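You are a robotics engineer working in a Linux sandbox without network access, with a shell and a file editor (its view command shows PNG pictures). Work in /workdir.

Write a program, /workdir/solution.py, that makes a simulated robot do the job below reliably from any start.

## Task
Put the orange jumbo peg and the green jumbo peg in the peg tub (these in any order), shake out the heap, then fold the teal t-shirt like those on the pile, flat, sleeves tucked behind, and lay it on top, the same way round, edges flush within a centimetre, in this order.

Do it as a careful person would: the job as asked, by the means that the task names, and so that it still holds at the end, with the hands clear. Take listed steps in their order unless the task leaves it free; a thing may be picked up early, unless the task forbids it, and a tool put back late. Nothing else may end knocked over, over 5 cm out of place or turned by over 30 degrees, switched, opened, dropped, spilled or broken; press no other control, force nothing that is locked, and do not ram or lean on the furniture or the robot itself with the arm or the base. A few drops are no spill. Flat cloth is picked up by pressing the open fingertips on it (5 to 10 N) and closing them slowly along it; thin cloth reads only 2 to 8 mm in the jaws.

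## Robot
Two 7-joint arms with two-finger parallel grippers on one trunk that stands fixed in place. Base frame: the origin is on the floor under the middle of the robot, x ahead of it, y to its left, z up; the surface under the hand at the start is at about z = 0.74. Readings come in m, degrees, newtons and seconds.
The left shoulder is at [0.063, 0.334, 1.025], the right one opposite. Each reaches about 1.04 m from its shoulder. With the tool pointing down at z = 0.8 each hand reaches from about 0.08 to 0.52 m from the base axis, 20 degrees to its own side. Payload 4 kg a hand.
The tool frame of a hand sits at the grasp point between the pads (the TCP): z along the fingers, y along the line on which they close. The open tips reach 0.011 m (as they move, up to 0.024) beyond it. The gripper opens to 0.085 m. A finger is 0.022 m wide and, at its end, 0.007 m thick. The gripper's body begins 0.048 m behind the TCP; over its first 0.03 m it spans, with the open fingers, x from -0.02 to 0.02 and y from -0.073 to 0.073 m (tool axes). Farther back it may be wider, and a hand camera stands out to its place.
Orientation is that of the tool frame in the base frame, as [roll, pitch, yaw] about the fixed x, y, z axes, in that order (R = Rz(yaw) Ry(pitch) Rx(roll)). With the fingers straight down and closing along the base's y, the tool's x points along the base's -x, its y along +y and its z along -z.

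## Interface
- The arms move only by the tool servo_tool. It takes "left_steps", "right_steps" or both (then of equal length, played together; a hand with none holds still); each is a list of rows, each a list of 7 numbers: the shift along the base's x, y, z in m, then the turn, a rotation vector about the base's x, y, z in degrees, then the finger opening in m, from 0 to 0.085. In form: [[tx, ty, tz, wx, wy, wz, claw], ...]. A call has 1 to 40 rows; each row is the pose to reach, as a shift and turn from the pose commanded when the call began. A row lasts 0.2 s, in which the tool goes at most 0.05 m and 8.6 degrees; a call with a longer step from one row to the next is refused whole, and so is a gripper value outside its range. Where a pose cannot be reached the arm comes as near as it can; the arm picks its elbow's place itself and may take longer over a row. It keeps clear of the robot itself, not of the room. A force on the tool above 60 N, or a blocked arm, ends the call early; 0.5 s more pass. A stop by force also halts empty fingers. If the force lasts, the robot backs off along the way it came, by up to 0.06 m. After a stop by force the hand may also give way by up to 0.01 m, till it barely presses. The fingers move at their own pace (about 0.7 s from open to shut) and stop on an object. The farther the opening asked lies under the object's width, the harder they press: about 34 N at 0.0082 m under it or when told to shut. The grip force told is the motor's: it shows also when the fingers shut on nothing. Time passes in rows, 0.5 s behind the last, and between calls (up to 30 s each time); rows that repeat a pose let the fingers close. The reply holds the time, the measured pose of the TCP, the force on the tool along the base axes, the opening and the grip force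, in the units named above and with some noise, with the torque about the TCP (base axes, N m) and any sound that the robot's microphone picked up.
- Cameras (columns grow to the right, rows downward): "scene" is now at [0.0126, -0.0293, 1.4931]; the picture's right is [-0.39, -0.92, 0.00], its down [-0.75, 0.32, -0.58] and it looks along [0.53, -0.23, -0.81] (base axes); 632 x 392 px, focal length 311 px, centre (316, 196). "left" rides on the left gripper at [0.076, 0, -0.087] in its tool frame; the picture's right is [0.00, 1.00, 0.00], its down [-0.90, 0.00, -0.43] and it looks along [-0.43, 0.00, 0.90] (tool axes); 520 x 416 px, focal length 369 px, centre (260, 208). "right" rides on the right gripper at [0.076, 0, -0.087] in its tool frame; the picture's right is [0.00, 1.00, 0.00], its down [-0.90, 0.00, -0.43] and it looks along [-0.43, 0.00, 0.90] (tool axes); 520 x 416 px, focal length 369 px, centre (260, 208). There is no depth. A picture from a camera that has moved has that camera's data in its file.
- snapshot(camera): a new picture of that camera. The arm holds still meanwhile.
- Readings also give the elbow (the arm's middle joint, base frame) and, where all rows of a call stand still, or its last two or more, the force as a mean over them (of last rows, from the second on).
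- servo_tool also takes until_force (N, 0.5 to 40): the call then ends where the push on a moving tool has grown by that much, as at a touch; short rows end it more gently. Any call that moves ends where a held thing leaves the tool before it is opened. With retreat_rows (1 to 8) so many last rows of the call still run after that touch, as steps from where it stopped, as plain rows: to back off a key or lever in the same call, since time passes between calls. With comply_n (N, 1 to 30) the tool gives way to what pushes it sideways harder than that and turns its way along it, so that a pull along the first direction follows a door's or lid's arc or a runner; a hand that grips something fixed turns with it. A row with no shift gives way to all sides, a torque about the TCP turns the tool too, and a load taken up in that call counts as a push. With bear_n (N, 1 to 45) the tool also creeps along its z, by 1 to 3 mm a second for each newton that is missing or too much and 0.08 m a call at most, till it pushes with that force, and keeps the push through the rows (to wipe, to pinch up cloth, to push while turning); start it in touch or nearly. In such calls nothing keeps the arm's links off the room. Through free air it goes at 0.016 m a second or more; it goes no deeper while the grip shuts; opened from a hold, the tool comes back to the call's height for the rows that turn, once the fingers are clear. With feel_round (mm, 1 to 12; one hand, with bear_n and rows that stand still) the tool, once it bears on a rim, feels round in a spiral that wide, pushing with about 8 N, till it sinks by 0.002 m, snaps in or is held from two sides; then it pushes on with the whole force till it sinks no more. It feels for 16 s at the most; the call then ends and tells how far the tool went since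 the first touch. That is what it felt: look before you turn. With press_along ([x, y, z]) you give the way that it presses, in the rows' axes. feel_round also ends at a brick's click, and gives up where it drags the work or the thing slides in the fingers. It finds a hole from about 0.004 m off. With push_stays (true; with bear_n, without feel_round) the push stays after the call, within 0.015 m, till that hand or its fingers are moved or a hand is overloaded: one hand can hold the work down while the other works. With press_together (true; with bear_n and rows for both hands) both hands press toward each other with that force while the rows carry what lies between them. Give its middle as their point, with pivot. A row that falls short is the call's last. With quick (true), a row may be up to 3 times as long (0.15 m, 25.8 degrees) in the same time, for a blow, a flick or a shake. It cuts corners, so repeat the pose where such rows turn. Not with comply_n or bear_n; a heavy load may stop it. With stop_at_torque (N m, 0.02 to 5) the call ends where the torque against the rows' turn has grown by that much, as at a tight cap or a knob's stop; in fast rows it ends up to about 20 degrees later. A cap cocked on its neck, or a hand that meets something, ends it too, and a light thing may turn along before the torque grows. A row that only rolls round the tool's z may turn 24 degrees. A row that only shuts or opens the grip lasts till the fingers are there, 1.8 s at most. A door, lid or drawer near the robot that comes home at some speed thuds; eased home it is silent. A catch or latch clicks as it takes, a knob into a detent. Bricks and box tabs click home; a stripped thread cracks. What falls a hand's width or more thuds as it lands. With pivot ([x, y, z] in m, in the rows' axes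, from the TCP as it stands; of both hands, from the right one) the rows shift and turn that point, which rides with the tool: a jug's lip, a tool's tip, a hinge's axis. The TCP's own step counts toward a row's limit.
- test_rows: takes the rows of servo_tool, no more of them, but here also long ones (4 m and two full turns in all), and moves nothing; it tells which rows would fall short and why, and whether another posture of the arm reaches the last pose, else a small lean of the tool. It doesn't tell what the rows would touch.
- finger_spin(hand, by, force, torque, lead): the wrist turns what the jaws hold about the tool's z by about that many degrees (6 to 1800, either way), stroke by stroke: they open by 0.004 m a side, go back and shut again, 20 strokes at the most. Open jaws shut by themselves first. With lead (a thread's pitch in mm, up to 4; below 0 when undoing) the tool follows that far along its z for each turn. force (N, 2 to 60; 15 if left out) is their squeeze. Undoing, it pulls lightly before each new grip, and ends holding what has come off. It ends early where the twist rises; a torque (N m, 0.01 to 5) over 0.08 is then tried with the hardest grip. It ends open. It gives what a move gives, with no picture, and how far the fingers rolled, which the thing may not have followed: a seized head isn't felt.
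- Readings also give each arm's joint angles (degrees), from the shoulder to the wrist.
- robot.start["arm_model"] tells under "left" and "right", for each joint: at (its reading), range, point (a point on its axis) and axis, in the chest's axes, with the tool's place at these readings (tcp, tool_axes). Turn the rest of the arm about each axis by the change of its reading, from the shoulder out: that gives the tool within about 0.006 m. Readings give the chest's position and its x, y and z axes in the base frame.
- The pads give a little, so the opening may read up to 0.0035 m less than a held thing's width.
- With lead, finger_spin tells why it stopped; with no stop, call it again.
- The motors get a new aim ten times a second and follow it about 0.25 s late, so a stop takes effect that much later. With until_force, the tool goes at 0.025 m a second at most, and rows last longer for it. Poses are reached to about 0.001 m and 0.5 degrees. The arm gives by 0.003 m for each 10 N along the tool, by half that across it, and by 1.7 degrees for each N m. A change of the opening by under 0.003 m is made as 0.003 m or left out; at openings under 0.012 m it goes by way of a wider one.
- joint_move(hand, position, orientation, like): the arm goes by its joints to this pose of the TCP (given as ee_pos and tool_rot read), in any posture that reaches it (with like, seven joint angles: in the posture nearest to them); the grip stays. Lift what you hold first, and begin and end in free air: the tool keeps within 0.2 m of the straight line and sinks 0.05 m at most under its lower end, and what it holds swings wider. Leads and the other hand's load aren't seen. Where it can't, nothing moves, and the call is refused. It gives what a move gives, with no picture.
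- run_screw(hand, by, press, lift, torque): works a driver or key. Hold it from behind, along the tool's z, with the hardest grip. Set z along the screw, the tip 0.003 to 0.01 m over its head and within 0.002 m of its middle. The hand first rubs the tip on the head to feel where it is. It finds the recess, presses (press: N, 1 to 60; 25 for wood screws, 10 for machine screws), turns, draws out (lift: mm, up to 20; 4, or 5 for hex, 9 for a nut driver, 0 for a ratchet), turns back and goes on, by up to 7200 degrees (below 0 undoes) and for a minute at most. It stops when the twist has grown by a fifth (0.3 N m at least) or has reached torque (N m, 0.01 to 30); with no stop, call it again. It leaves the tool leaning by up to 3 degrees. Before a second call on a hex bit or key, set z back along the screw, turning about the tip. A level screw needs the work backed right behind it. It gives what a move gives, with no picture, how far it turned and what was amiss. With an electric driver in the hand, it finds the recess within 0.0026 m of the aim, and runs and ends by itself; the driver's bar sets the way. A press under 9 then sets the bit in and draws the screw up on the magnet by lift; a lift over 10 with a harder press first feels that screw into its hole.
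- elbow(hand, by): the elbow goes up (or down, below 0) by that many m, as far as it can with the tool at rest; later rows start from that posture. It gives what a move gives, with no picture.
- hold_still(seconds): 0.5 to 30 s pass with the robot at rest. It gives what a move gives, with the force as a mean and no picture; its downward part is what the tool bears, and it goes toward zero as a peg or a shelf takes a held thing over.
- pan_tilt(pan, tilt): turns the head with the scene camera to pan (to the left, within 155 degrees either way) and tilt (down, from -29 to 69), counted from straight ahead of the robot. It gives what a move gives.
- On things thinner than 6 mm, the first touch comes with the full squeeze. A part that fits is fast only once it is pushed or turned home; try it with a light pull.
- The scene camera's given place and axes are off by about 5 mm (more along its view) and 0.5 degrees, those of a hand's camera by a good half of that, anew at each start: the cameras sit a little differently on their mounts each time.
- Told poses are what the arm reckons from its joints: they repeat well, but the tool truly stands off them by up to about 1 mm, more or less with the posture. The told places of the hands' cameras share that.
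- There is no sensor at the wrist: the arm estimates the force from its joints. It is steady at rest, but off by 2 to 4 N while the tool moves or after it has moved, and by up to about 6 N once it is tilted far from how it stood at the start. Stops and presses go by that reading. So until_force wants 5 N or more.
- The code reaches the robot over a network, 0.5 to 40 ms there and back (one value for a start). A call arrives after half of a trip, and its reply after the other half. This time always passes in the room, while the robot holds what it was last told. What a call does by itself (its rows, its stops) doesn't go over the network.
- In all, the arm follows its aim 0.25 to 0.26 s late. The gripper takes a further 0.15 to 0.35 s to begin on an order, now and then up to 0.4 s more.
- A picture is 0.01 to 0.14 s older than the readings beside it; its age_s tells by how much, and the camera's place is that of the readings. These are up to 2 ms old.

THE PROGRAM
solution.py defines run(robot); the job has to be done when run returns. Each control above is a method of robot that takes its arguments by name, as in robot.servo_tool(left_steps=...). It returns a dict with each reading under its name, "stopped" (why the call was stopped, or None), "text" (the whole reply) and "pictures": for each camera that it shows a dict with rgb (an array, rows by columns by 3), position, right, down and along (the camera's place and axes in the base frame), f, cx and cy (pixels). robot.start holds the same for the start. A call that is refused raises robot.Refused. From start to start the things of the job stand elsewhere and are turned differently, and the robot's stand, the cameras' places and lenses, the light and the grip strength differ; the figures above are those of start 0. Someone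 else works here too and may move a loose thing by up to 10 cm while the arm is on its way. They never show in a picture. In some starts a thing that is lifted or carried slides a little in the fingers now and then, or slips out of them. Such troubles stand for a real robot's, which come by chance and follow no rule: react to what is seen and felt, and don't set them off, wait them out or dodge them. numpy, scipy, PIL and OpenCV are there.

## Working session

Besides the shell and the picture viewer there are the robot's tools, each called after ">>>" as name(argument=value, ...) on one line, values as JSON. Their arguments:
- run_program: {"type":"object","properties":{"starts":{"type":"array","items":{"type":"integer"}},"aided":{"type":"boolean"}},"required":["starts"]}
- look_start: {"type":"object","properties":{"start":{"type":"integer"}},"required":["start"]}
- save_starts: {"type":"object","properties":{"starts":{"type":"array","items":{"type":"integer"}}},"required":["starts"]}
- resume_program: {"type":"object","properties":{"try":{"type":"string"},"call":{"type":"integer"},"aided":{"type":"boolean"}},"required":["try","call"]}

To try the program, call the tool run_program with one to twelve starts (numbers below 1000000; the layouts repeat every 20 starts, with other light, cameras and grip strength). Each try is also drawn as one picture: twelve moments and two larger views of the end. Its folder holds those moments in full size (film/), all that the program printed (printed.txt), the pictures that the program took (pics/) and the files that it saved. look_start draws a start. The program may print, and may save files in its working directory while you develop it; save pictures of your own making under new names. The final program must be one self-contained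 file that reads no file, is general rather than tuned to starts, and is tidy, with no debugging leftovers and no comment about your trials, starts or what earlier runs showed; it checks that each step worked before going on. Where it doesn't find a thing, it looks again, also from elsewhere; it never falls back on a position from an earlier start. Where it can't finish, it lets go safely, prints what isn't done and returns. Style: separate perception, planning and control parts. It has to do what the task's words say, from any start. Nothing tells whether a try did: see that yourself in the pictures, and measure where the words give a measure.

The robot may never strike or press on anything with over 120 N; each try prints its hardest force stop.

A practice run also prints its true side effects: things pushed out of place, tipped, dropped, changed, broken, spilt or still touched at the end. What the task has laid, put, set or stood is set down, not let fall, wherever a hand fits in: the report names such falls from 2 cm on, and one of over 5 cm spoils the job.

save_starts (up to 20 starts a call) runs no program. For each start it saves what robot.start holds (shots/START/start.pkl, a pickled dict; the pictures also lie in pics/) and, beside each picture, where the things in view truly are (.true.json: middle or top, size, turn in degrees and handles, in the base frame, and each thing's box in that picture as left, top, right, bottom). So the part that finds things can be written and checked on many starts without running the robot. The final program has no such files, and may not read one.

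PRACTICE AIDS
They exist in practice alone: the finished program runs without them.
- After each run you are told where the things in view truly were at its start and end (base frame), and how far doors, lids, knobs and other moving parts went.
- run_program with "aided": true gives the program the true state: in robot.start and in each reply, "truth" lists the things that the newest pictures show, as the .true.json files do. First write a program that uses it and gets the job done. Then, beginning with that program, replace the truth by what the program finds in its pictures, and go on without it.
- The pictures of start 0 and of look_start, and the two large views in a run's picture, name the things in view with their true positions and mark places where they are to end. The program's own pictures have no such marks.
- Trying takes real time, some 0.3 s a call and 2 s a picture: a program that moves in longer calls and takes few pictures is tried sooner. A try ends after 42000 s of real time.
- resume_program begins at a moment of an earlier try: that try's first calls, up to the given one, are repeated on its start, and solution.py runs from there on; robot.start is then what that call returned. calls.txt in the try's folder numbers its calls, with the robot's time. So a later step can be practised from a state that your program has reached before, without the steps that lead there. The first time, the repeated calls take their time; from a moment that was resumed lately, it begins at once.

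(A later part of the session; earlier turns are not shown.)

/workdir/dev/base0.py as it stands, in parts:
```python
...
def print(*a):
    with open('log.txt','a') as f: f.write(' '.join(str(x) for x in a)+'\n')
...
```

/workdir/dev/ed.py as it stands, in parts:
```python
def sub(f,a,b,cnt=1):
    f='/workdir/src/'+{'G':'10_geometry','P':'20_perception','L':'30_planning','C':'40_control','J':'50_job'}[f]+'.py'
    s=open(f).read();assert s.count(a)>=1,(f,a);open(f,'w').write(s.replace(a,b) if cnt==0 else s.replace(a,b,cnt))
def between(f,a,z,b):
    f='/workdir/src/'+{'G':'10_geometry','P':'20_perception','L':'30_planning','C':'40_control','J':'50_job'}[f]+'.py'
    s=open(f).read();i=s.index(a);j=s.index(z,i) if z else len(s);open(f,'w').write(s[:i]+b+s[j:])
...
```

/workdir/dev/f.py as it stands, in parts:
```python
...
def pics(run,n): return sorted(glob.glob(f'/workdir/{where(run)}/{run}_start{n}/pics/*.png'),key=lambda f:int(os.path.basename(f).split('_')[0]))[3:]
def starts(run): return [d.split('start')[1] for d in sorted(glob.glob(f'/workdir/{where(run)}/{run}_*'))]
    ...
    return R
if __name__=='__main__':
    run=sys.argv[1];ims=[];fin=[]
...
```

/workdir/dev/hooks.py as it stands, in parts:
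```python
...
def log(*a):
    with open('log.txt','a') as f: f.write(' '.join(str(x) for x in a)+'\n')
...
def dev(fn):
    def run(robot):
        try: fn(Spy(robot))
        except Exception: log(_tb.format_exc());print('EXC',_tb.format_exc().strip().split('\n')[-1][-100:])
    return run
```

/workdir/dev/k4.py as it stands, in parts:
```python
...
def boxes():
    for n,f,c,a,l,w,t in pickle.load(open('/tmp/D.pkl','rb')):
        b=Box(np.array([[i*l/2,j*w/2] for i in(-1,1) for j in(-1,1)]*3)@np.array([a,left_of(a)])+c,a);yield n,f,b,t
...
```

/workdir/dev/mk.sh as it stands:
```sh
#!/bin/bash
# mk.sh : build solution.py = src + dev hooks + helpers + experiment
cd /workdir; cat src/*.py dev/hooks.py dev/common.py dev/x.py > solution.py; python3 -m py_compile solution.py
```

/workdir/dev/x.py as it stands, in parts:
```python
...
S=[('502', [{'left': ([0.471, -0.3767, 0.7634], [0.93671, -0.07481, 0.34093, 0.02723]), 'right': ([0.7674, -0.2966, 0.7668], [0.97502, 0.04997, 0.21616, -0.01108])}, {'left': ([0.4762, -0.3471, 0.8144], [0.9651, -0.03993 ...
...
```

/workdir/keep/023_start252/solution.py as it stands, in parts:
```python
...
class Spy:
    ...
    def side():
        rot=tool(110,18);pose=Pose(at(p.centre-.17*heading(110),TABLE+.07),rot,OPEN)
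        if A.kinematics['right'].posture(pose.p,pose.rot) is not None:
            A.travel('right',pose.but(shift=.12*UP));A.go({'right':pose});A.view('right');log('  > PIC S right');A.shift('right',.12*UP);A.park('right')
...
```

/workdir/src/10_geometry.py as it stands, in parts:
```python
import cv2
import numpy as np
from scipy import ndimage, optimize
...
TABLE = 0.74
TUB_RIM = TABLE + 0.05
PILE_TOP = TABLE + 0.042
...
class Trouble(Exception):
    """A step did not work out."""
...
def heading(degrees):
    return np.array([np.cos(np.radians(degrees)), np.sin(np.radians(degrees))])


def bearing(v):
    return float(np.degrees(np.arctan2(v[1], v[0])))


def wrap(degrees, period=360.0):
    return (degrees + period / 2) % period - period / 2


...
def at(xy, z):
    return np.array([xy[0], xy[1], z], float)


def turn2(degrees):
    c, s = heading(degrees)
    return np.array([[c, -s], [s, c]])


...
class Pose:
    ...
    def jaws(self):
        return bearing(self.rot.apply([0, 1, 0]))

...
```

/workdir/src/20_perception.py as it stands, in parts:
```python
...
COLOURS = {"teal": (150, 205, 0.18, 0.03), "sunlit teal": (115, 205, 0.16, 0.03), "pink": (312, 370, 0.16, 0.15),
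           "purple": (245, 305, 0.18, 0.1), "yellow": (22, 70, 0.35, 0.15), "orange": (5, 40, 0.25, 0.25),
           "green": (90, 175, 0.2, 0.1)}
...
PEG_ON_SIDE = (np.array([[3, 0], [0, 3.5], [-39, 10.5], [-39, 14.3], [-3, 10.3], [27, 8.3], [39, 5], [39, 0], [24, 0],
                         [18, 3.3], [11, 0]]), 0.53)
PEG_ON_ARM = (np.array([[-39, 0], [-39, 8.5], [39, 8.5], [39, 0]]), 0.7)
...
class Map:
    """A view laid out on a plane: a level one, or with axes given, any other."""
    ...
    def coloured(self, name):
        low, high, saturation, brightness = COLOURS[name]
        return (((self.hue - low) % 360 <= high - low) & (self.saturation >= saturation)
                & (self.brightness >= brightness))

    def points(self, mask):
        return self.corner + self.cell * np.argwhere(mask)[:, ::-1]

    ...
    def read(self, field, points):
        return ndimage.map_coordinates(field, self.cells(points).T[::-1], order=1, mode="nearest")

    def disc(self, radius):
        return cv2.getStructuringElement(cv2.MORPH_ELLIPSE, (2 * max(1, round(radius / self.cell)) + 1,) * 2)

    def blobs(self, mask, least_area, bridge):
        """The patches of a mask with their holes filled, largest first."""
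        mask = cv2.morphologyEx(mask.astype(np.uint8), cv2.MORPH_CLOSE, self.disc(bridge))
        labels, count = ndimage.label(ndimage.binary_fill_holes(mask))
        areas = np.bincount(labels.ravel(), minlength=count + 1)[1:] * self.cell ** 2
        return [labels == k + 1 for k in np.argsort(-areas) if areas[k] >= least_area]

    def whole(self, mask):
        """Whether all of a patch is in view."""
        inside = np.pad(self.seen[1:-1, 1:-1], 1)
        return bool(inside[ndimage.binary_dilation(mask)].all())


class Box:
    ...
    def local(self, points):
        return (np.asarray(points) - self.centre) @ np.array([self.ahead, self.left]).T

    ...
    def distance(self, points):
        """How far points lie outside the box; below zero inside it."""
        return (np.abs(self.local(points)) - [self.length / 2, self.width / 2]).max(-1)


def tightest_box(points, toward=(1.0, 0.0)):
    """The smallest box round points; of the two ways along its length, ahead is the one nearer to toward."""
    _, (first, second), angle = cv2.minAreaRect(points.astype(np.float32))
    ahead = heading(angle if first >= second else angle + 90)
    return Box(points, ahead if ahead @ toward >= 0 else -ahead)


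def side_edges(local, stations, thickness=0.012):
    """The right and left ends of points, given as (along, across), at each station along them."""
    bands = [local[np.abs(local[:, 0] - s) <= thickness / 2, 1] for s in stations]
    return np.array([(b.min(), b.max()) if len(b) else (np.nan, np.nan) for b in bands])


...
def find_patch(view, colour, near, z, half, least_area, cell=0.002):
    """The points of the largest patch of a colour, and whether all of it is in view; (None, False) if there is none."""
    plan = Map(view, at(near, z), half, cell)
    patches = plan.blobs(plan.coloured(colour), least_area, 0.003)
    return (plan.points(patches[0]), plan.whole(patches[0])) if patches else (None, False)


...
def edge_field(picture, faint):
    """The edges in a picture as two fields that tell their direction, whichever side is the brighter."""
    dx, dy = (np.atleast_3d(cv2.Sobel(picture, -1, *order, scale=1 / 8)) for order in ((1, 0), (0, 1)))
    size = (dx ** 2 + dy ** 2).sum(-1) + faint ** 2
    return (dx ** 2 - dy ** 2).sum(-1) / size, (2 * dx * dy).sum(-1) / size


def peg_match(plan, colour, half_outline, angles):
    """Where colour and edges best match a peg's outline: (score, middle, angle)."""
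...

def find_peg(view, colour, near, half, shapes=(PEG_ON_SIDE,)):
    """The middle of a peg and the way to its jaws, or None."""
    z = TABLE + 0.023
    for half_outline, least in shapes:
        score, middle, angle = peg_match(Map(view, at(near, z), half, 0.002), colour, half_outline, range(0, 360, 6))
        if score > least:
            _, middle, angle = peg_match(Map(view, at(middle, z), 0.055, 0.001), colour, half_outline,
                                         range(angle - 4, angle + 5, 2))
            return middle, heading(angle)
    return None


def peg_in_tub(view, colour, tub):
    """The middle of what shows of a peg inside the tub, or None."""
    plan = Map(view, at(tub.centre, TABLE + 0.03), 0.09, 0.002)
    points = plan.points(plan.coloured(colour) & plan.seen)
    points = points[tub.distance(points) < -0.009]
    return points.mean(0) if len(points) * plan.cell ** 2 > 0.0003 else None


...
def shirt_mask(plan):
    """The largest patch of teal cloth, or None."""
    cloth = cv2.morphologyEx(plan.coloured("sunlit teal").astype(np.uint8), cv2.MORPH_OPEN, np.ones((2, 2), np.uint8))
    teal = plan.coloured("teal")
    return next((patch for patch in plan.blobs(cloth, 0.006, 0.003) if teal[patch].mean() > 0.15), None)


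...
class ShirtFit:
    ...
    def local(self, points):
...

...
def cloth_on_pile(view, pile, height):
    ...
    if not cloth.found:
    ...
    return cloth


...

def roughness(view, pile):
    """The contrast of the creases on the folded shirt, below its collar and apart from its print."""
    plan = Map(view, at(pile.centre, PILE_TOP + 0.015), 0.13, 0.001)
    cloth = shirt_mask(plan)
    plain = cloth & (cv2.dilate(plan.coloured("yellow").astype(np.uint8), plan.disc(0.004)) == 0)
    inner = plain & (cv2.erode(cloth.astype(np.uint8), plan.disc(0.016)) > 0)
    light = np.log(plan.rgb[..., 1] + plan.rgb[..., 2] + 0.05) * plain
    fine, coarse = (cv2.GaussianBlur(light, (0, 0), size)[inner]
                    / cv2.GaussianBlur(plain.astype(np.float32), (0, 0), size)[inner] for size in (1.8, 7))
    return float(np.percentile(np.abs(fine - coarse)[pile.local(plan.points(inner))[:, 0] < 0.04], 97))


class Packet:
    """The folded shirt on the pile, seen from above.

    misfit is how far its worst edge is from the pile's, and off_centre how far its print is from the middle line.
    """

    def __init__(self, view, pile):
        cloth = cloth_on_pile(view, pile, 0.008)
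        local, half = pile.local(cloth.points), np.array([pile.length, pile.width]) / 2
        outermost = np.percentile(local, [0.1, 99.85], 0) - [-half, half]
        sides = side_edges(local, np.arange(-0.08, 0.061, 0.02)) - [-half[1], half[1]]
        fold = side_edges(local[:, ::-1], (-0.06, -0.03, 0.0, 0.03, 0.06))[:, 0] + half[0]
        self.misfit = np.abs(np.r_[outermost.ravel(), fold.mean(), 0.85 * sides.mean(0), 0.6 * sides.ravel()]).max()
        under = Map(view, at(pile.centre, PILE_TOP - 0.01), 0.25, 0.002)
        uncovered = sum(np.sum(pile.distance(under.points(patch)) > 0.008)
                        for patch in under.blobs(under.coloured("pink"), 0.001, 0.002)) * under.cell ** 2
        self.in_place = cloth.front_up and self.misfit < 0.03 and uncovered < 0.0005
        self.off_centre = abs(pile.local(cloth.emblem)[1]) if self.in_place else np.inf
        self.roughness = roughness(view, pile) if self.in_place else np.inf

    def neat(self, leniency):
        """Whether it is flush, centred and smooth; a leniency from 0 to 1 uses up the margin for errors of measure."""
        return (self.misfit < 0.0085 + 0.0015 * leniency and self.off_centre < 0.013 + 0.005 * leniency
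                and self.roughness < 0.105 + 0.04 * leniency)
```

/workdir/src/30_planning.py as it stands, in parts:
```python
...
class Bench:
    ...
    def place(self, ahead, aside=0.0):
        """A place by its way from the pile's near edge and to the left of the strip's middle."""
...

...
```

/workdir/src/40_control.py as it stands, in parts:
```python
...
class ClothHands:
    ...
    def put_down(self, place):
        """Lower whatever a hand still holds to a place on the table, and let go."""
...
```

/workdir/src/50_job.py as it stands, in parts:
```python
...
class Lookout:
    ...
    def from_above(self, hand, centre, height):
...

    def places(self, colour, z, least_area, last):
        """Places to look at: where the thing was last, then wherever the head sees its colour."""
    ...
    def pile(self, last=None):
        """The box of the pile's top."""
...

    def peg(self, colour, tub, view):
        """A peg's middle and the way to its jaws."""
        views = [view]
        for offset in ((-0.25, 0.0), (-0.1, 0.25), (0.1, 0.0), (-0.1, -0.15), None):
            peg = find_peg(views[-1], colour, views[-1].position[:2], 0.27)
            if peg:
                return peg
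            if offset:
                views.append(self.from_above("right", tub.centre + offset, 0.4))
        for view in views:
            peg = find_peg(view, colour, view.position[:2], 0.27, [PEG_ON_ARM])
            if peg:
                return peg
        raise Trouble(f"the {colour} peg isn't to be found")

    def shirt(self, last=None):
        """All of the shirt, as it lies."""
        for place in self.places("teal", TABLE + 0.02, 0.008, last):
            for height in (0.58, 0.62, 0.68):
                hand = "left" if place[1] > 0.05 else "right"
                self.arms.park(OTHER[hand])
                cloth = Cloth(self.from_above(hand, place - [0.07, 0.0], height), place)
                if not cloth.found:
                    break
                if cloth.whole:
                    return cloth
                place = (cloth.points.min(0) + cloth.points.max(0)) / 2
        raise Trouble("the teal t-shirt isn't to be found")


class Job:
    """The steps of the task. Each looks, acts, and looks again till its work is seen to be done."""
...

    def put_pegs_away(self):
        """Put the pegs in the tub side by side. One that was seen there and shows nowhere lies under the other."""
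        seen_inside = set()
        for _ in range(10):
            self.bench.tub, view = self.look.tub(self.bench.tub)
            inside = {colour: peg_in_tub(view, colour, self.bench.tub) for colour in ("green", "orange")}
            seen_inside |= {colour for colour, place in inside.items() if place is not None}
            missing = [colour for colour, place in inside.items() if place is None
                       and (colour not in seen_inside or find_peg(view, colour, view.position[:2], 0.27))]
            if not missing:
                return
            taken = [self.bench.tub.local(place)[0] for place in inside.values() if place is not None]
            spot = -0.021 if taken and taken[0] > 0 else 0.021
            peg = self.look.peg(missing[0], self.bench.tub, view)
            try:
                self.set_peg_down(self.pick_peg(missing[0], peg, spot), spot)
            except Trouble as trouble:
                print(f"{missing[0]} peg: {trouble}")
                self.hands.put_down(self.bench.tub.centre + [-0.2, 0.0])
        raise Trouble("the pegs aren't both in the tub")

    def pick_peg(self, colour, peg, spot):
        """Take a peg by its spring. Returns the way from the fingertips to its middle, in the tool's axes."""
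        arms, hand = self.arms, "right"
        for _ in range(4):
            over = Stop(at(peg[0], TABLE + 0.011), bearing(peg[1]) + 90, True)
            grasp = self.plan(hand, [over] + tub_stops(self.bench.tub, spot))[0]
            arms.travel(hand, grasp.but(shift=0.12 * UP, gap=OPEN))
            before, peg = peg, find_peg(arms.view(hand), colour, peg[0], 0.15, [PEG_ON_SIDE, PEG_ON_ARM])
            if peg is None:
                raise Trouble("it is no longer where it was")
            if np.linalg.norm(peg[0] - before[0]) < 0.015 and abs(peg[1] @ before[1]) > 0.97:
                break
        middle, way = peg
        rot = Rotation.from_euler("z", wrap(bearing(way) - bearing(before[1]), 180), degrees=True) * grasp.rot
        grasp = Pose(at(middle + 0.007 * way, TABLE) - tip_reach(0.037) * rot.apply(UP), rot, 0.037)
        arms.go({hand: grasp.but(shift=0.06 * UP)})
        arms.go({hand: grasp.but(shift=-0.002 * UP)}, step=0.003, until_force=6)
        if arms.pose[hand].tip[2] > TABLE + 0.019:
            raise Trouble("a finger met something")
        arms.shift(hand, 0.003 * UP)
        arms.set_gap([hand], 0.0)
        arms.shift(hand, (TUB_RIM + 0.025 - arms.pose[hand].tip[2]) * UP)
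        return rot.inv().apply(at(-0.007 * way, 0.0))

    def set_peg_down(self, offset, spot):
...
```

View /workdir/view/a.png

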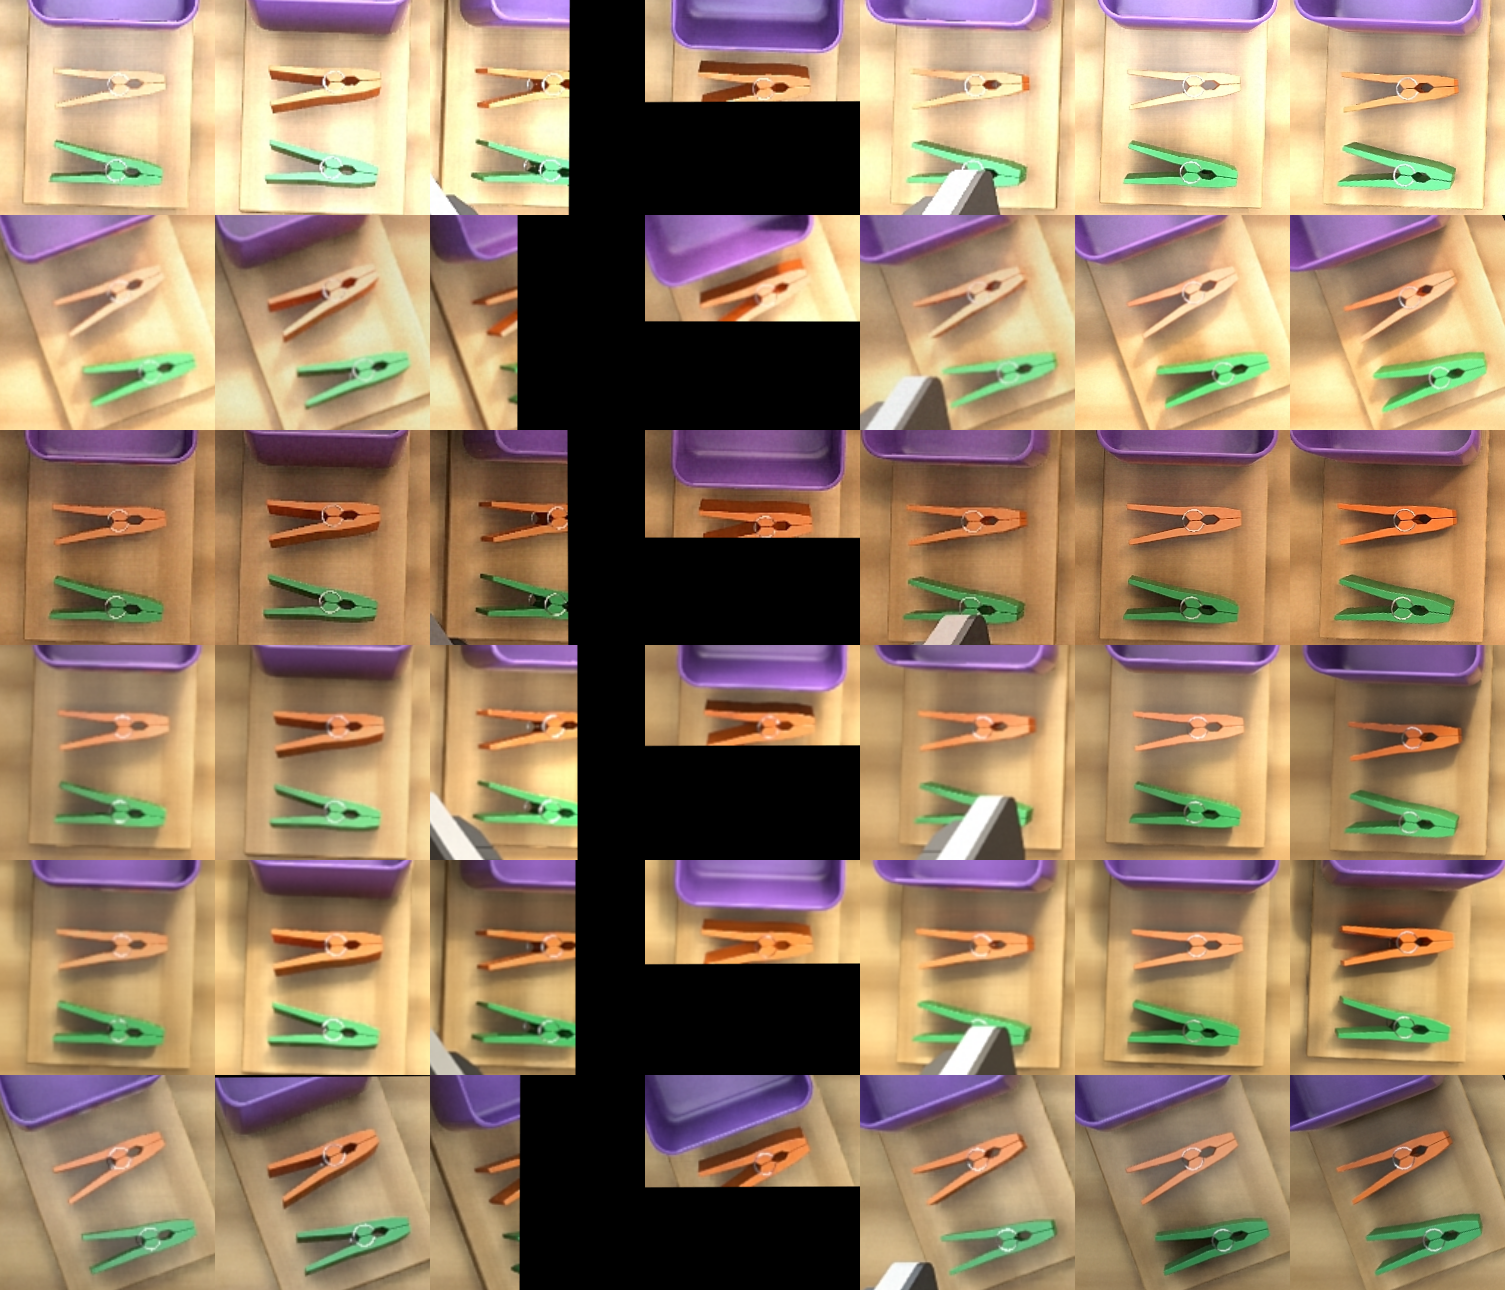

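```bash
cd /workdir/dev; cat > k7.py <<'E'
from f import *
import pickle,time
from multiprocessing import Pool
cv2.setNumThreads(1)
def peg_truth(n):
    T=[]
    for cam in('scene','right','left'):
        T=[t for t in json.load(open(f'/workdir/shots/{n%20}/pics/000_{cam}.true.json'))['things'] if 'centre' in t]
        P=[t for t in T if 'jumbo' in t['name']];tub=[t for t in T if 'tub' in t['name']]
        if len(P)==2 and tub: return np.array(min(P,key=lambda t:np.linalg.norm(np.subtract(t['centre'],tub[0]['centre'])))['centre'][:2]),np.array(tub[0]['centre'][:2])
    return None,None
def fields(view,near,half,half_outline=PEG_ON_SIDE[0]):
    fine=Map(view,at(near,TABLE+.023),half,.001);plan=Map(view,at(near,TABLE+.023),half,.002)
    down=lambda a:cv2.GaussianBlur(a,(0,0),.8)[::2,::2][:plan.rgb.shape[0],:plan.rgb.shape[1]]
    rgb=down(fine.rgb)
    red, green, blue = cv2.split(cv2.GaussianBlur(plan.rgb, (0, 0), 0.5))
    tint = np.maximum(red - green - np.maximum(0.9 * (green - blue), 2.5 * (blue - green)), -0.1) + 0.6 * red
    red,green,blue=cv2.split(rgb)
    tints=[tint,red-blue,red-green,2*red-green-.3*blue]
    E=[edge_field(plan.rgb,.03),[down(e) for e in edge_field(fine.rgb,.02)],[down(e) for e in edge_field(fine.rgb,.012)]]
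    outline = np.vstack([half_outline, half_outline[::-1] * [1, -1]]) / 1000;size=24
    for angle in range(0,360,6):
        corners = np.round((outline @ turn2(angle).T / plan.cell + size) * 8 + 3.5).astype(np.int32)
        peg = cv2.resize(cv2.fillPoly(np.zeros((16 * size + 8,) * 2, np.float32), [corners], 1), None,fx=1 / 8, fy=1 / 8, interpolation=cv2.INTER_AREA)
        rim = edge_field(peg, 0.2)
        be=[np.maximum(0,sum(cv2.filter2D(a, -1, b) for a, b in zip(e, rim)) / np.hypot(*rim).sum()) for e in E]
        window = cv2.dilate((peg > 0.5).astype(np.uint8), plan.disc(0.005)).astype(np.float32);window /= window.sum()
        peg -= (peg * window).sum();peg /= np.sqrt((peg ** 2 * window).sum())
        bc=[]
        for t,fl in zip(tints,(.02,.015,.008,.015)):
            mean, square, match = (cv2.filter2D(a, -1, b) for a, b in ((t, window), (t ** 2, window), (t, peg * window)))
            bc.append(np.maximum(0,match / np.sqrt(np.maximum(square - mean ** 2, 0) + fl ** 2)))
        yield plan,be,bc
VAR={'old':lambda e,c:np.sqrt(e[0]*c[0]),'e1c0':lambda e,c:np.sqrt(e[1]*c[0]),'e2c0':lambda e,c:np.sqrt(e[2]*c[0]),'e1c3':lambda e,c:np.sqrt(e[1]*c[3]),'e2c3':lambda e,c:np.sqrt(e[2]*c[3]),'e2c2':lambda e,c:np.sqrt(e[2]*c[2]),'e2m03':lambda e,c:np.sqrt(e[2]*np.maximum(c[0],c[3])),'e2m02':lambda e,c:np.sqrt(e[2]*np.maximum(c[0],c[2])),'e2m01':lambda e,c:np.sqrt(e[2]*np.maximum(c[0],c[1])),'e1':lambda e,c:e[1],'e2':lambda e,c:e[2]}
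def one(a):
    tag,n,f,o,tub,close=a;v=V(f);S={k:0 for k in VAR}
    for plan,e,c in fields(v,o if close else v.position[:2],.15 if close else .27):
        for k,g in VAR.items(): S[k]=np.maximum(S[k],g(e,c)*plan.seen)
    P=plan.points(np.ones_like(plan.seen)).reshape(*plan.seen.shape,2);d=np.linalg.norm(P-o,axis=2)
    out=(np.abs(P-tub).max(2)>.065)&(cv2.blur(plan.coloured('green').astype('f4'),(15,15))<.1)
    return tag,n,[(S[k][d<.012].max(),S[k][(d>.035)&out].max()) for k in VAR]
if __name__=='__main__':
    J=[]
    for run in('022','023','024','025'):
        for n in starts(run):
            o,tub=peg_truth(int(n))
            if o is None: continue
            fs=[f for f in pics(run,n) if 'right' in f]
            J.append(('top',n,fs[0],o,tub,0))
            if run=='025': J+=[('slant',n,fs[1],o,tub,0),('right',n,fs[4],o,tub,0),('low',n,fs[5],o,tub,0),('close',n,fs[6],o,tub,1)]
            elif n in('508','509'): J+=[('top2',n,fs[k],o,tub,0) for k in(4,6)]
    R=Pool(2).map(one,J);pickle.dump(R,open('/tmp/P.pkl','wb'))
    print(' '*9,*['%7s'%k for k in VAR])
    for tag,n,r in R:
        if r[0][0]<.66 or tag=='close': print('%5s'%tag,n,*['  %2d/%2d'%(100*a,100*b) for a,b in r])
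    A=np.array([r for *_,r in R]);print('worst   ',*['  %2d/%2d'%(100*a,100*b) for a,b in zip(A[:,:,0].min(0),A[:,:,1].max(0))]);print('mean    ',*['  %2d/%2d'%(100*a,100*b) for a,b in A.mean(0)])
E
time python3 k7.py
```

```text
              old    e1c0    e2c0    e1c3    e2c3    e2c2   e2m03   e2m02   e2m01      e1      e2
 top2 508   56/42   51/34   52/37   53/45   54/50   31/50   54/50   52/50   52/50   62/50   65/56
 top2 508   49/44   45/38   47/40   49/46   50/50   32/49   50/50   47/49   47/51   61/51   64/57
  top 509   35/44   30/40   32/43   47/37   49/43   29/45   49/43   32/45   47/43   49/53   52/59
 top2 509   29/45   26/41   27/44   50/38   51/43   26/42   51/44   27/44   48/44   52/54   55/60
 top2 509   39/42   34/39   36/42   49/38   51/43   28/43   51/43   36/43   47/42   49/56   52/62
close 209   75/41   66/36   68/38   66/36   68/38   69/37   68/38   69/38   68/40   55/43   58/52
close 288   83/45   73/39   75/42   72/39   75/42   75/37   75/42   75/42   75/42   60/37   63/47
close 289   74/44   66/39   69/40   65/39   68/41   69/39   69/41   69/40   69/44   55/46   60/54
close 309   74/42   68/35   70/36   67/39   69/48   70/46   70/48   70/46   70/45   60/54   64/62
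close 502   86/48   77/45   79/47   77/44   79/46   79/39   79/47   79/47   79/50   66/42   69/52
slant 506   50/47   43/42   44/45   51/40   53/44   53/47   53/45   53/47   54/48   53/53   56/58
right 506   27/45   25/40   26/42   40/40   42/42   29/41   42/42   29/42   36/43   52/51   56/58
  low 506   59/40   53/33   55/37   56/34   58/41   47/42   58/41   55/42   55/37   54/50   58/57
close 506   77/47   69/39   71/41   68/39   70/41   72/40   71/41   72/41   71/41   57/44   61/51
slant 508   59/44   56/37   58/41   55/42   57/47   54/48   58/47   58/48   58/44   64/50   68/56
close 508   77/47   67/40   69/43   66/39   67/44   55/46   69/44   69/46   69/44   59/41   62/51
  top 509   30/44   25/40   26/43   47/38   49/45   27/45   49/45   27/45   44/43   49/52   53/58
slant 509   39/44   34/38   36/44   40/40   41/48   56/45   41/48   56/45   56/44   53/49   56/52
right 509   24/47   20/42   21/46   36/40   37/44   27/46   37/46   27/46   39/46   45/54   48/60
  low 509   21/40   20/36   22/40   21/36   22/39   27/43   22/40   27/43   22/42   48/47   52/54
close 509   59/43   54/40   56/41   57/38   59/44   60/42   59/44   60/42   60/42   51/42   54/50
worst      21/58   20/51   21/54   21/49   22/52   26/51   22/54   27/54   22/54   45/57   48/65
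mean       72/43   65/37   67/41   67/38   69/42   65/43   69/43   68/44   69/42   60/47   64/55
real	3m3.559s
user	5m48.373s
sys	0m0.670s
```

```bash
cd /workdir; cat > /tmp/e.py <<'E'
import sys;sys.path.insert(0,'/workdir/dev')
from ed import *
between(P,'def find_peg(view','def peg_in_tub','''def find_peg(view, colour, tub, near=None, half=0.27, shapes=(PEG_ON_SIDE,)):
    """The middle of a peg outside the tub and the way to its jaws, or None."""
    z = TABLE + 0.023
    plan = Map(view, at(view.position if near is None else near, z), half, 0.002)
    plan.seen[plan.seen] = tub.distance(plan.points(plan.seen)) > 0
    for half_outline, least in shapes:
        score, middle, angle = peg_match(plan, colour, half_outline, range(0, 360, 6))
        if score > least:
            _, middle, angle = peg_match(Map(view, at(middle, z), 0.055, 0.001), colour, half_outline,
                                         range(angle - 4, angle + 5, 2))
            return middle, heading(angle)
    return None


def find_peg_sides(view, colour):
    """The rough middle and line of a peg, or None. Its shaded sides keep their deep colour where glare pales its top."""
    plan = Map(view, at(view.position, TABLE + 0.016), 0.3, 0.002)
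    red, green, _ = cv2.split(plan.rgb)
    tint = (red - green) / (red + green + 0.05) * (1 if colour == "orange" else -1)
    deep = plan.seen & plan.coloured(colour) & (tint > np.median(tint[plan.seen]) + 0.16)
    for patch in plan.blobs(deep, 0.0002, 0.006):
        box = tightest_box(plan.points(patch))
        if 0.045 < box.length < 0.1 and box.width < 0.05:
            return box.centre, box.ahead
    return None


''')
sub(P,'"orange": (5, 40, 0.25, 0.25)','"orange": (3, 48, 0.2, 0.15)')
between(J,'    def peg(self, colour, tub, view):','    def shirt(self','''    def peg_sightings(self, colour, tub, view):
        """What looks like a peg, the surest first: in the view at hand, then from other places."""
        views = [view]
        yield find_peg(view, colour, tub)
        for offset in ((-0.25, 0.0), (-0.1, 0.2), (0.08, 0.0), (-0.15, -0.15)):
            views.append(self.from_above("right", tub.centre + offset, 0.4))
            yield find_peg(views[-1], colour, tub)
            yield find_peg_sides(views[-1], colour)
        for view in views:
            yield find_peg(view, colour, tub, shapes=[PEG_ON_ARM])

    def peg(self, colour, tub, view, misses):
        """A peg's middle and the way to its jaws. After each miss it goes by another sighting."""
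        found = list(itertools.islice(filter(None, self.peg_sightings(colour, tub, view)), misses + 1))
        if not found:
            raise Trouble(f"the {colour} peg isn't to be found")
        return found[misses % len(found)]

''')
sub(G,'import cv2\n','import itertools\n\nimport cv2\n')
between(J,'    def put_pegs_away(self):','    def pick_peg','''    def put_pegs_away(self):
        """Put the pegs in the tub side by side. One that was seen there and shows nowhere lies under the other."""
        seen_inside, misses = set(), {"green": 0, "orange": 0}
        for _ in range(12):
            tub, view = self.look.tub(self.bench.tub)
            self.bench.tub = tub
            inside = {colour: peg_in_tub(view, colour, tub) for colour in misses}
            seen_inside |= {colour for colour, place in inside.items() if place is not None}
            missing = [colour for colour, place in inside.items()
                       if place is None and (colour not in seen_inside or find_peg(view, colour, tub))]
            if not missing:
                return
            colour, taken = missing[0], [tub.local(place)[0] for place in inside.values() if place is not None]
            spot = -0.021 if taken and taken[0] > 0 else 0.021
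            peg = self.look.peg(colour, tub, view, misses[colour])
            try:
                self.set_peg_down(self.pick_peg(colour, peg, spot), spot)
            except Trouble as trouble:
                print(f"{colour} peg: {trouble}")
                misses[colour] += 1
                self.hands.put_down(self.bench.tub.centre + [-0.2, 0.0])
        raise Trouble("the pegs aren't both in the tub")

''')
sub(J,'find_peg(arms.view(hand), colour, peg[0], 0.15, [PEG_ON_SIDE, PEG_ON_ARM])','find_peg(arms.view(hand), colour, self.bench.tub, peg[0], 0.15, [PEG_ON_SIDE, PEG_ON_ARM])')
E
python3 /tmp/e.py; cat dev/ed.py; grep -n -A3 -B3 "def peg_in_tub\|def shirt(self\|def pick_peg" src/*.py | cut -c1-130; cd dev; cat > k8.py <<'E'
from k7 import *
def one(a):
    run,n=a;o,t=peg_truth(int(n));s=''
    if o is None: return ''
    fs=[f for f in pics(run,n) if 'right' in f];v=V(fs[0]);tub=tightest_box(find_patch(v,'purple',t,TUB_RIM,.3,.004)[0])
    sh=lambda p:'     -   ' if p is None else '%4.0f %4.0f'%(1e3*np.linalg.norm(p[0]-o),wrap(bearing(p[1])+90,180))
    for f in fs[:5] if run=='025' else fs[:1]:
        v=V(f);s+=' |'+sh(find_peg(v,'orange',tub))+' /'+sh(find_peg_sides(v,'orange'))
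    if run=='025': s+=' G'+sh(find_peg_sides(V(fs[1]),'green'))
    s+=' in:'
    for f in fs[:14]:
        v=V(f)
        if np.linalg.norm(v.position-at(t-[.1,0],TABLE+.42))<.04:
            plan = Map(v, at(tub.centre, TABLE + 0.03), 0.09, 0.002);P=plan.points(plan.coloured('orange') & plan.seen);s+=' %d'%(4*np.sum(tub.distance(P)<-.009))
    return n+s
for r in Pool(2).map(one,[(r,n) for r in('025','024','023','022') for n in starts(r)]):
    if r: print(r)
E
python3 k8.py
```

```text
def sub(f,a,b,cnt=1):
    f='/workdir/src/'+{'G':'10_geometry','P':'20_perception','L':'30_planning','C':'40_control','J':'50_job'}[f]+'.py'
    s=open(f).read();assert s.count(a)>=1,(f,a);open(f,'w').write(s.replace(a,b) if cnt==0 else s.replace(a,b,cnt))
def between(f,a,z,b):
    f='/workdir/src/'+{'G':'10_geometry','P':'20_perception','L':'30_planning','C':'40_control','J':'50_job'}[f]+'.py'
    s=open(f).read();i=s.index(a);j=s.index(z,i) if z else len(s);open(f,'w').write(s[:i]+b+s[j:])
G,P,L,C,J='GPLCJ'
src/20_perception.py-211-    return None
src/20_perception.py-212-
src/20_perception.py-213-
src/20_perception.py:214:def peg_in_tub(view, colour, tub):
src/20_perception.py-215-    """The middle of what shows of a peg inside the tub, or None."""
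src/20_perception.py-216-    plan = Map(view, at(tub.centre, TABLE + 0.03), 0.09, 0.002)
src/20_perception.py-217-    points = plan.points(plan.coloured(colour) & plan.seen)
--
src/50_job.py-69-            raise Trouble(f"the {colour} peg isn't to be found")
src/50_job.py-70-        return found[misses % len(found)]
src/50_job.py-71-
src/50_job.py:72:    def shirt(self, last=None):
src/50_job.py-73-        """All of the shirt, as it lies."""
src/50_job.py-74-        for place in self.places("teal", TABLE + 0.02, 0.008, last):
src/50_job.py-75-            for height in (0.58, 0.62, 0.68):
--
src/50_job.py-126-                self.hands.put_down(self.bench.tub.centre + [-0.2, 0.0])
src/50_job.py-127-        raise Trouble("the pegs aren't both in the tub")
src/50_job.py-128-
src/50_job.py:129:    def pick_peg(self, colour, peg, spot):
src/50_job.py-130-        """Take a peg by its spring. Returns the way from the fingertips to its middle, in the tool's axes."""
src/50_job.py-131-        arms, hand = self.arms, "right"
src/50_job.py-132-        for _ in range(4):
209 |   3    4 /     -    |   1    4 /   2    8 |   7    4 /   6  -16 |   5   -6 /   5   -2 |   3    4 /     -    G  59   -9 in: 0
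288 |   4   26 /     -    |   4   26 /   2   27 |     -    /     -    |   6   26 /   5   20 |   3   26 /     -    G  59   14 in: 0
289 |   6    4 /     -    |   5    4 /   5    6 |   5    2 /     -    |   7    2 /   8    5 |   5    4 /     -    G  52   -3 in: 0
309 |   4    4 /     -    |   4    4 /   3    0 |   1    4 /     -    |   4    2 /   3    0 |   4    4 /     -    G  58   -9 in: 0
502 |   5  -10 /     -    |   7  -10 /   5  -11 |   9  -10 /  11  -15 |   2   -8 /   5   -3 |   3  -10 /     -    G 225  -90 in: 0
506 |   2    2 /     -    |     -    /   4    0 |     -    /     -    |   2   -4 /   2    0 |     -    /     -    G  55   -5 in: 0
508 |   6   26 /     -    |   5   26 /   5   29 |     -    /     -    |     -    /   3   21 |   4   26 /     -    G  55   14 in: 0
509 |     -    /     -    |     -    /   2    0 |     -    /     -    |   2   -6 /   2    0 |     -    /     -    G  53   -5 in: 0
500 |   1   -0 /     -    in: 0 0 0 1000
501 |   4   10 /     -    in: 0 0 0 1080
502 |   5  -10 /     -    in: 0 0 0 1224
504 |   3   10 /     -    in: 0 0 0 1024
505 |   3   -2 /     -    in: 0 0 0 1108
506 |   2    2 /     -    in: 0 0 0 0 1072
507 |   5   20 /     -    in: 0 0 0 1272
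508 |   5   26 /     -    in: 0 0 0 0 0 1100
509 |     -    /     -    in: 0 0 0 0 0 0 0
510 |   0   14 /     -    in: 0 0 0 1096
511 |   2   12 /     -    in: 0 0 0 1060
252 |   3   14 /     -    in: 0 0 0 1232
253 |   4   -4 /     -    in: 0 0 0 0 1024
254 |   4   14 /     -    in: 0 0 0 1044
255 |   3  -10 /     -    in: 0 0 0 1024
256 |   6   10 /     -    in: 0 0 0 964
257 |   2  -12 /     -    in: 0 0 0 1024
258 |   1    4 /     -    in: 0 0 0 1112
259 |   4   -4 /     -    in: 0 0 0 1140
261 |   4   10 /     -    in: 0 0 0 928
262 |   3  -10 /     -    in: 0 0 0 1116
265 |   3   -2 /     -    in: 0 0 0 920
266 |   2    2 /     -    in: 0 0 0 1340
240 |   2   -2 /     -    in: 0 0 0 1108
241 |   8   10 /     -    in: 0 0 0 1180
242 |   4  -10 /     -    in: 0 0 0 1224
244 |   3   10 /     -    in: 0 0 0 932
245 |   3   -0 /     -    in: 0 0 0 988
246 |   2    2 /     -    in: 0 0 0 904
247 |   6   20 /     -    in: 0 0 0 1116
248 |   2   26 /     -    in: 0 0 0 1076
249 |   2    4 /     -    in: 0 0 0 1156
250 |   5   14 /     -    in: 0 0 0 1184
251 |   3   12 /     -    in: 0 0 0 1108
```

```bash
cd /workdir; cat > /tmp/e.py <<'E'
import sys;sys.path.insert(0,'/workdir/dev')
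from ed import *
sub(P,'if 0.045 < box.length < 0.1 and box.width < 0.05:','if 0.045 < box.length < 0.1 and box.width < 0.05 and plan.whole(patch):')
between(P,'def roughness(view, pile):',None,'''class Packet:
    """The folded shirt on the pile, seen from above.

    misfit is how far its worst edge is from the pile's, and off_centre how far its collar is from the middle line.
    """

    def __init__(self, view, pile):
        cloth = cloth_on_pile(view, pile, 0.008)
        local, half = pile.local(cloth.points), np.array([pile.length, pile.width]) / 2
        outermost = np.percentile(local, [0.1, 99.85], 0) - [-half, half]
        sides = side_edges(local, np.arange(-0.08, 0.061, 0.02)) - [-half[1], half[1]]
        fold = side_edges(local[:, ::-1], (-0.06, -0.03, 0.0, 0.03, 0.06))[:, 0] + half[0]
        self.misfit = np.abs(np.r_[outermost.ravel(), fold.mean(), 0.85 * sides.mean(0), 0.6 * sides.ravel()]).max()
        under = Map(view, at(pile.centre, PILE_TOP - 0.01), 0.25, 0.002)
        uncovered = sum(np.sum(pile.distance(under.points(patch)) > 0.008)
                        for patch in under.blobs(under.coloured("pink"), 0.001, 0.002)) * under.cell ** 2
        self.off_centre = self.roughness = np.inf
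        if cloth.front_up and self.misfit < 0.03 and uncovered < 0.0005:
            top = Map(view, at(pile.centre, PILE_TOP + 0.015), 0.13, 0.001)
            mask, light = shirt_mask(top).astype(np.uint8), np.log(top.rgb[..., 1] + top.rgb[..., 2] + 0.05)
            self.off_centre = abs(self.collar_place(pile, top, mask, light))
            self.roughness = self.crease_contrast(pile, top, mask, light)

    @staticmethod
    def collar_place(pile, top, mask, light):
        """Where across the pile the dark arc of the collar's seam lies."""
        seams = cv2.morphologyEx(cv2.GaussianBlur(light, (0, 0), 1), cv2.MORPH_BLACKHAT, top.disc(0.003))
        seams = cv2.GaussianBlur(np.minimum(seams, 0.12) * cv2.erode(mask, top.disc(0.004)), (0, 0), 3)
        cosines, sines = heading(np.linspace(-75, 75, 31))[..., None]

        def darkness(arc):
            across, along, radius = arc
            return top.read(seams, pile.place(along - 0.055 * cosines, across + radius * sines)).mean()

        arcs = itertools.product(np.linspace(-0.04, 0.04, 41), np.arange(0.09, 0.125, 0.003), (0.044, 0.05, 0.056))
        return max(arcs, key=darkness)[0]

    @staticmethod
    def crease_contrast(pile, top, mask, light):
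        """The contrast of the creases below the collar, apart from the print."""
        plain = (mask > 0) & (cv2.dilate(top.coloured("yellow").astype(np.uint8), top.disc(0.004)) == 0)
        inner = plain & (cv2.erode(mask, top.disc(0.016)) > 0)
        fine, coarse = (cv2.GaussianBlur(light * plain, (0, 0), size)[inner]
                        / cv2.GaussianBlur(plain.astype(np.float32), (0, 0), size)[inner] for size in (1.8, 7))
        return float(np.percentile(np.abs(fine - coarse)[pile.local(top.points(inner))[:, 0] < 0.04], 97))

    def neat(self, leniency):
        """Whether it is flush, centred and smooth; a leniency from 0 to 1 uses up the margin for errors of measure."""
        return (self.misfit < 0.0085 + 0.0015 * leniency and self.off_centre < 0.019 + 0.004 * leniency
                and self.roughness < 0.1 + 0.03 * leniency)


''')
E
python3 /tmp/e.py; cd dev; cat > k9.py <<'E'
from k4 import *
import time
for n,f,b,t in boxes():
    t0=time.time();p=Packet(V(f),b);print(n,'%.4f %.3f %.3f'%(p.misfit,p.off_centre,p.roughness),'ok' if p.neat(0) else 'le' if p.neat(1) else '--',end=' | ')
print(time.time()-t0)
E
python3 k9.py; cat > x.py <<'E'
Job.fold_shirt=lambda s:None
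run=dev(run)
E
bash mk.sh
```

```text
240 0.0045 0.002 0.054 ok | 242 0.0119 0.020 0.168 -- | 243 0.0109 0.008 0.049 -- | 244 0.0090 0.004 0.059 le | 245 0.0162 0.002 0.055 -- | 246 0.0116 0.012 0.045 -- | 247 0.0129 0.018 0.071 -- | 248 0.0118 0.022 0.061 -- | 249 0.0059 0.004 0.043 ok | 250 0.0079 0.002 0.111 le | 251 0.0106 0.020 0.082 -- | 252 0.0067 0.006 0.051 ok | 253 0.0097 0.024 0.044 -- | 254 0.0087 0.018 0.087 le | 255 0.0064 0.020 0.052 le | 256 0.0274 0.010 0.229 -- | 257 0.0067 0.012 0.043 ok | 258 0.0089 0.010 0.088 le | 259 0.0066 0.024 0.067 -- | 261 0.0050 0.006 0.064 ok | 262 0.0096 0.018 0.049 le | 265 0.0077 0.012 0.052 ok | 500 0.0097 0.000 0.044 le | 500 0.0082 0.004 0.075 ok | 501 0.0045 0.008 0.061 ok | 502 0.0148 0.010 0.099 -- | 502 0.0085 0.000 0.069 le | 503 0.0118 0.020 0.053 -- | 503 0.0029 0.002 0.056 ok | 504 0.0058 0.004 0.062 ok | 505 0.0099 0.010 0.054 le | 506 0.0115 0.020 0.112 -- | 506 0.0076 0.024 0.096 -- | 507 0.0024 0.002 0.071 ok | 508 0.0127 0.006 0.046 -- | 508 0.0083 0.004 0.067 ok | 510 0.0102 0.002 0.044 -- | 510 0.0071 0.012 0.056 ok | 511 0.0100 0.002 0.058 -- | 511 0.0164 0.002 0.068 -- | 511 0.0098 0.020 0.046 le | 511 0.0143 0.024 0.041 -- | 511 0.0082 0.000 0.062 ok | 0.06088542938232422
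```

>>> run_program(starts=[509,508,506,329], aided=true)

```text
start 509: the program ran to its end; ended at 90 s after 44 calls; force stops 0; side effects: none; picture: runs/026_start509/film.png
truly, at the start (base frame, m): jumbo peg middle [0.469, -0.33, 0.756], turned -87.0 degrees; peg tub top [0.571, -0.334, 0.752], turned -92.0 degrees; jumbo peg middle [0.411, -0.328, 0.756], turned -98.0 degrees; teal t-shirt middle [0.519, -0.003, 0.772], its own corners (two of the hem, then the upper outer ends) [[0.515, 0.076, 0.741], [0.524, 0.004, 0.741], [0.421, -0.052, 0.741], [0.596, 0.052, 0.741]], the middle of its top edge [0.497, -0.087, 0.745], 21% lying open; small wooden board middle [0.511, -0.332, 0.744], turned -92.0 degrees; peg tub middle [0.571, -0.334, 0.77], turned -92.0 degrees; folded pink t-shirt middle [0.402, 0.247, 0.771], turned -89.0 degrees; folded yellow t-shirt middle [0.41, 0.249, 0.75], turned -90.0 degrees
truly, at the end (base frame, m): jumbo peg middle [0.552, -0.333, 0.76], turned -91.0 degrees; peg tub top [0.571, -0.334, 0.752], turned -92.0 degrees; jumbo peg middle [0.594, -0.336, 0.76], turned -92.0 degrees; teal t-shirt middle [0.519, -0.003, 0.772], its own corners (two of the hem, then the upper outer ends) [[0.515, 0.076, 0.741], [0.524, 0.004, 0.741], [0.421, -0.052, 0.741], [0.596, 0.052, 0.741]], the middle of its top edge [0.497, -0.087, 0.745], 21% lying open; small wooden board middle [0.511, -0.332, 0.744], turned -92.0 degrees; peg tub middle [0.571, -0.334, 0.77], turned -92.0 degrees; folded pink t-shirt middle [0.402, 0.247, 0.771], turned -89.0 degrees; folded yellow t-shirt middle [0.41, 0.249, 0.75], turned -90.0 degrees
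Done: the pegs are in the tub and the t-shirt lies folded on the pile.

start 508: the program ran to its end; ended at 81 s after 42 calls; force stops 0; side effects: none; picture: runs/026_start508/film.png
truly, at the start (base frame, m): jumbo peg middle [0.47, -0.33, 0.756], turned -65.0 degrees; peg tub top [0.565, -0.294, 0.752], turned -70.0 degrees; jumbo peg middle [0.415, -0.35, 0.756], turned -76.0 degrees; teal t-shirt middle [0.523, 0.001, 0.775], its own corners (two of the hem, then the upper outer ends) [[0.567, -0.007, 0.741], [0.517, -0.026, 0.742], [0.407, -0.009, 0.741], [0.563, 0.058, 0.741]], the middle of its top edge [0.494, 0.001, 0.796], 18% lying open; peg tub middle [0.565, -0.294, 0.77], turned -70.0 degrees; small wooden board middle [0.509, -0.315, 0.744], turned -70.0 degrees; folded pink t-shirt middle [0.397, 0.282, 0.771], turned -89.0 degrees; folded yellow t-shirt middle [0.405, 0.284, 0.75], turned -91.0 degrees
truly, at the end (base frame, m): jumbo peg middle [0.548, -0.302, 0.76], turned -71.0 degrees; peg tub top [0.566, -0.294, 0.752], turned -70.0 degrees; jumbo peg middle [0.587, -0.286, 0.76], turned -70.0 degrees; teal t-shirt middle [0.523, 0.001, 0.775], its own corners (two of the hem, then the upper outer ends) [[0.567, -0.007, 0.741], [0.517, -0.026, 0.742], [0.407, -0.009, 0.741], [0.563, 0.058, 0.741]], the middle of its top edge [0.494, 0.001, 0.796], 18% lying open; small wooden board middle [0.509, -0.315, 0.744], turned -70.0 degrees; peg tub middle [0.566, -0.294, 0.77], turned -70.0 degrees; folded pink t-shirt middle [0.397, 0.282, 0.771], turned -89.0 degrees; folded yellow t-shirt middle [0.405, 0.284, 0.75], turned -91.0 degrees
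Done: the pegs are in the tub and the t-shirt lies folded on the pile.

start 506: the program ran to its end; ended at 96 s after 42 calls; force stops 0; side effects: none; picture: runs/026_start506/film.png
truly, at the start (base frame, m): jumbo peg middle [0.463, -0.515, 0.756], turned -88.0 degrees; peg tub top [0.565, -0.521, 0.752], turned -93.0 degrees; jumbo peg middle [0.405, -0.512, 0.756], turned -99.0 degrees; teal t-shirt middle [0.497, -0.15, 0.775], its own corners (two of the hem, then the upper outer ends) [[0.453, -0.143, 0.741], [0.503, -0.123, 0.742], [0.613, -0.14, 0.741], [0.457, -0.208, 0.741]], the middle of its top edge [0.527, -0.15, 0.796], 18% lying open; folded pink t-shirt middle [0.397, 0.132, 0.771], turned -89.0 degrees; folded yellow t-shirt middle [0.405, 0.134, 0.75], turned -91.0 degrees; small wooden board middle [0.505, -0.518, 0.744], turned -93.0 degrees; peg tub middle [0.565, -0.521, 0.77], turned -93.0 degrees
truly, at the end (base frame, m): jumbo peg middle [0.542, -0.518, 0.76], turned -93.0 degrees; peg tub top [0.565, -0.521, 0.752], turned -93.0 degrees; jumbo peg middle [0.586, -0.52, 0.76], turned -93.0 degrees; teal t-shirt middle [0.497, -0.15, 0.775], its own corners (two of the hem, then the upper outer ends) [[0.453, -0.143, 0.741], [0.503, -0.123, 0.742], [0.613, -0.14, 0.741], [0.457, -0.208, 0.741]], the middle of its top edge [0.527, -0.15, 0.796], 18% lying open; small wooden board middle [0.505, -0.518, 0.744], turned -93.0 degrees; peg tub middle [0.565, -0.521, 0.77], turned -93.0 degrees; leaflet middle [0.743, 0.682, 1.193], turned -90.0 degrees
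Done: the pegs are in the tub and the t-shirt lies folded on the pile.

start 329: the program ran to its end; ended at 86 s after 42 calls; force stops 0; side effects: none; picture: runs/026_start329/film.png
truly, at the start (base frame, m): jumbo peg middle [0.469, -0.33, 0.756], turned -87.0 degrees; peg tub top [0.571, -0.334, 0.752], turned -92.0 degrees; jumbo peg middle [0.411, -0.328, 0.756], turned -98.0 degrees; teal t-shirt middle [0.519, -0.003, 0.772], its own corners (two of the hem, then the upper outer ends) [[0.515, 0.076, 0.741], [0.524, 0.004, 0.741], [0.421, -0.052, 0.741], [0.596, 0.052, 0.741]], the middle of its top edge [0.497, -0.087, 0.745], 21% lying open; small wooden board middle [0.511, -0.332, 0.744], turned -92.0 degrees; peg tub middle [0.571, -0.334, 0.77], turned -92.0 degrees; folded pink t-shirt middle [0.402, 0.247, 0.771], turned -89.0 degrees; folded yellow t-shirt middle [0.41, 0.249, 0.75], turned -90.0 degrees
truly, at the end (base frame, m): jumbo peg middle [0.55, -0.337, 0.76], turned -91.0 degrees; peg tub top [0.571, -0.334, 0.752], turned -92.0 degrees; jumbo peg middle [0.593, -0.337, 0.76], turned -92.0 degrees; teal t-shirt middle [0.519, -0.003, 0.772], its own corners (two of the hem, then the upper outer ends) [[0.515, 0.076, 0.741], [0.524, 0.004, 0.741], [0.421, -0.052, 0.741], [0.596, 0.052, 0.741]], the middle of its top edge [0.497, -0.087, 0.745], 21% lying open; small wooden board middle [0.511, -0.332, 0.744], turned -92.0 degrees; peg tub middle [0.571, -0.334, 0.77], turned -92.0 degrees; folded pink t-shirt middle [0.402, 0.247, 0.771], turned -89.0 degrees; folded yellow t-shirt middle [0.41, 0.249, 0.75], turned -90.0 degrees
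Done: the pegs are in the tub and the t-shirt lies folded on the pile.
```

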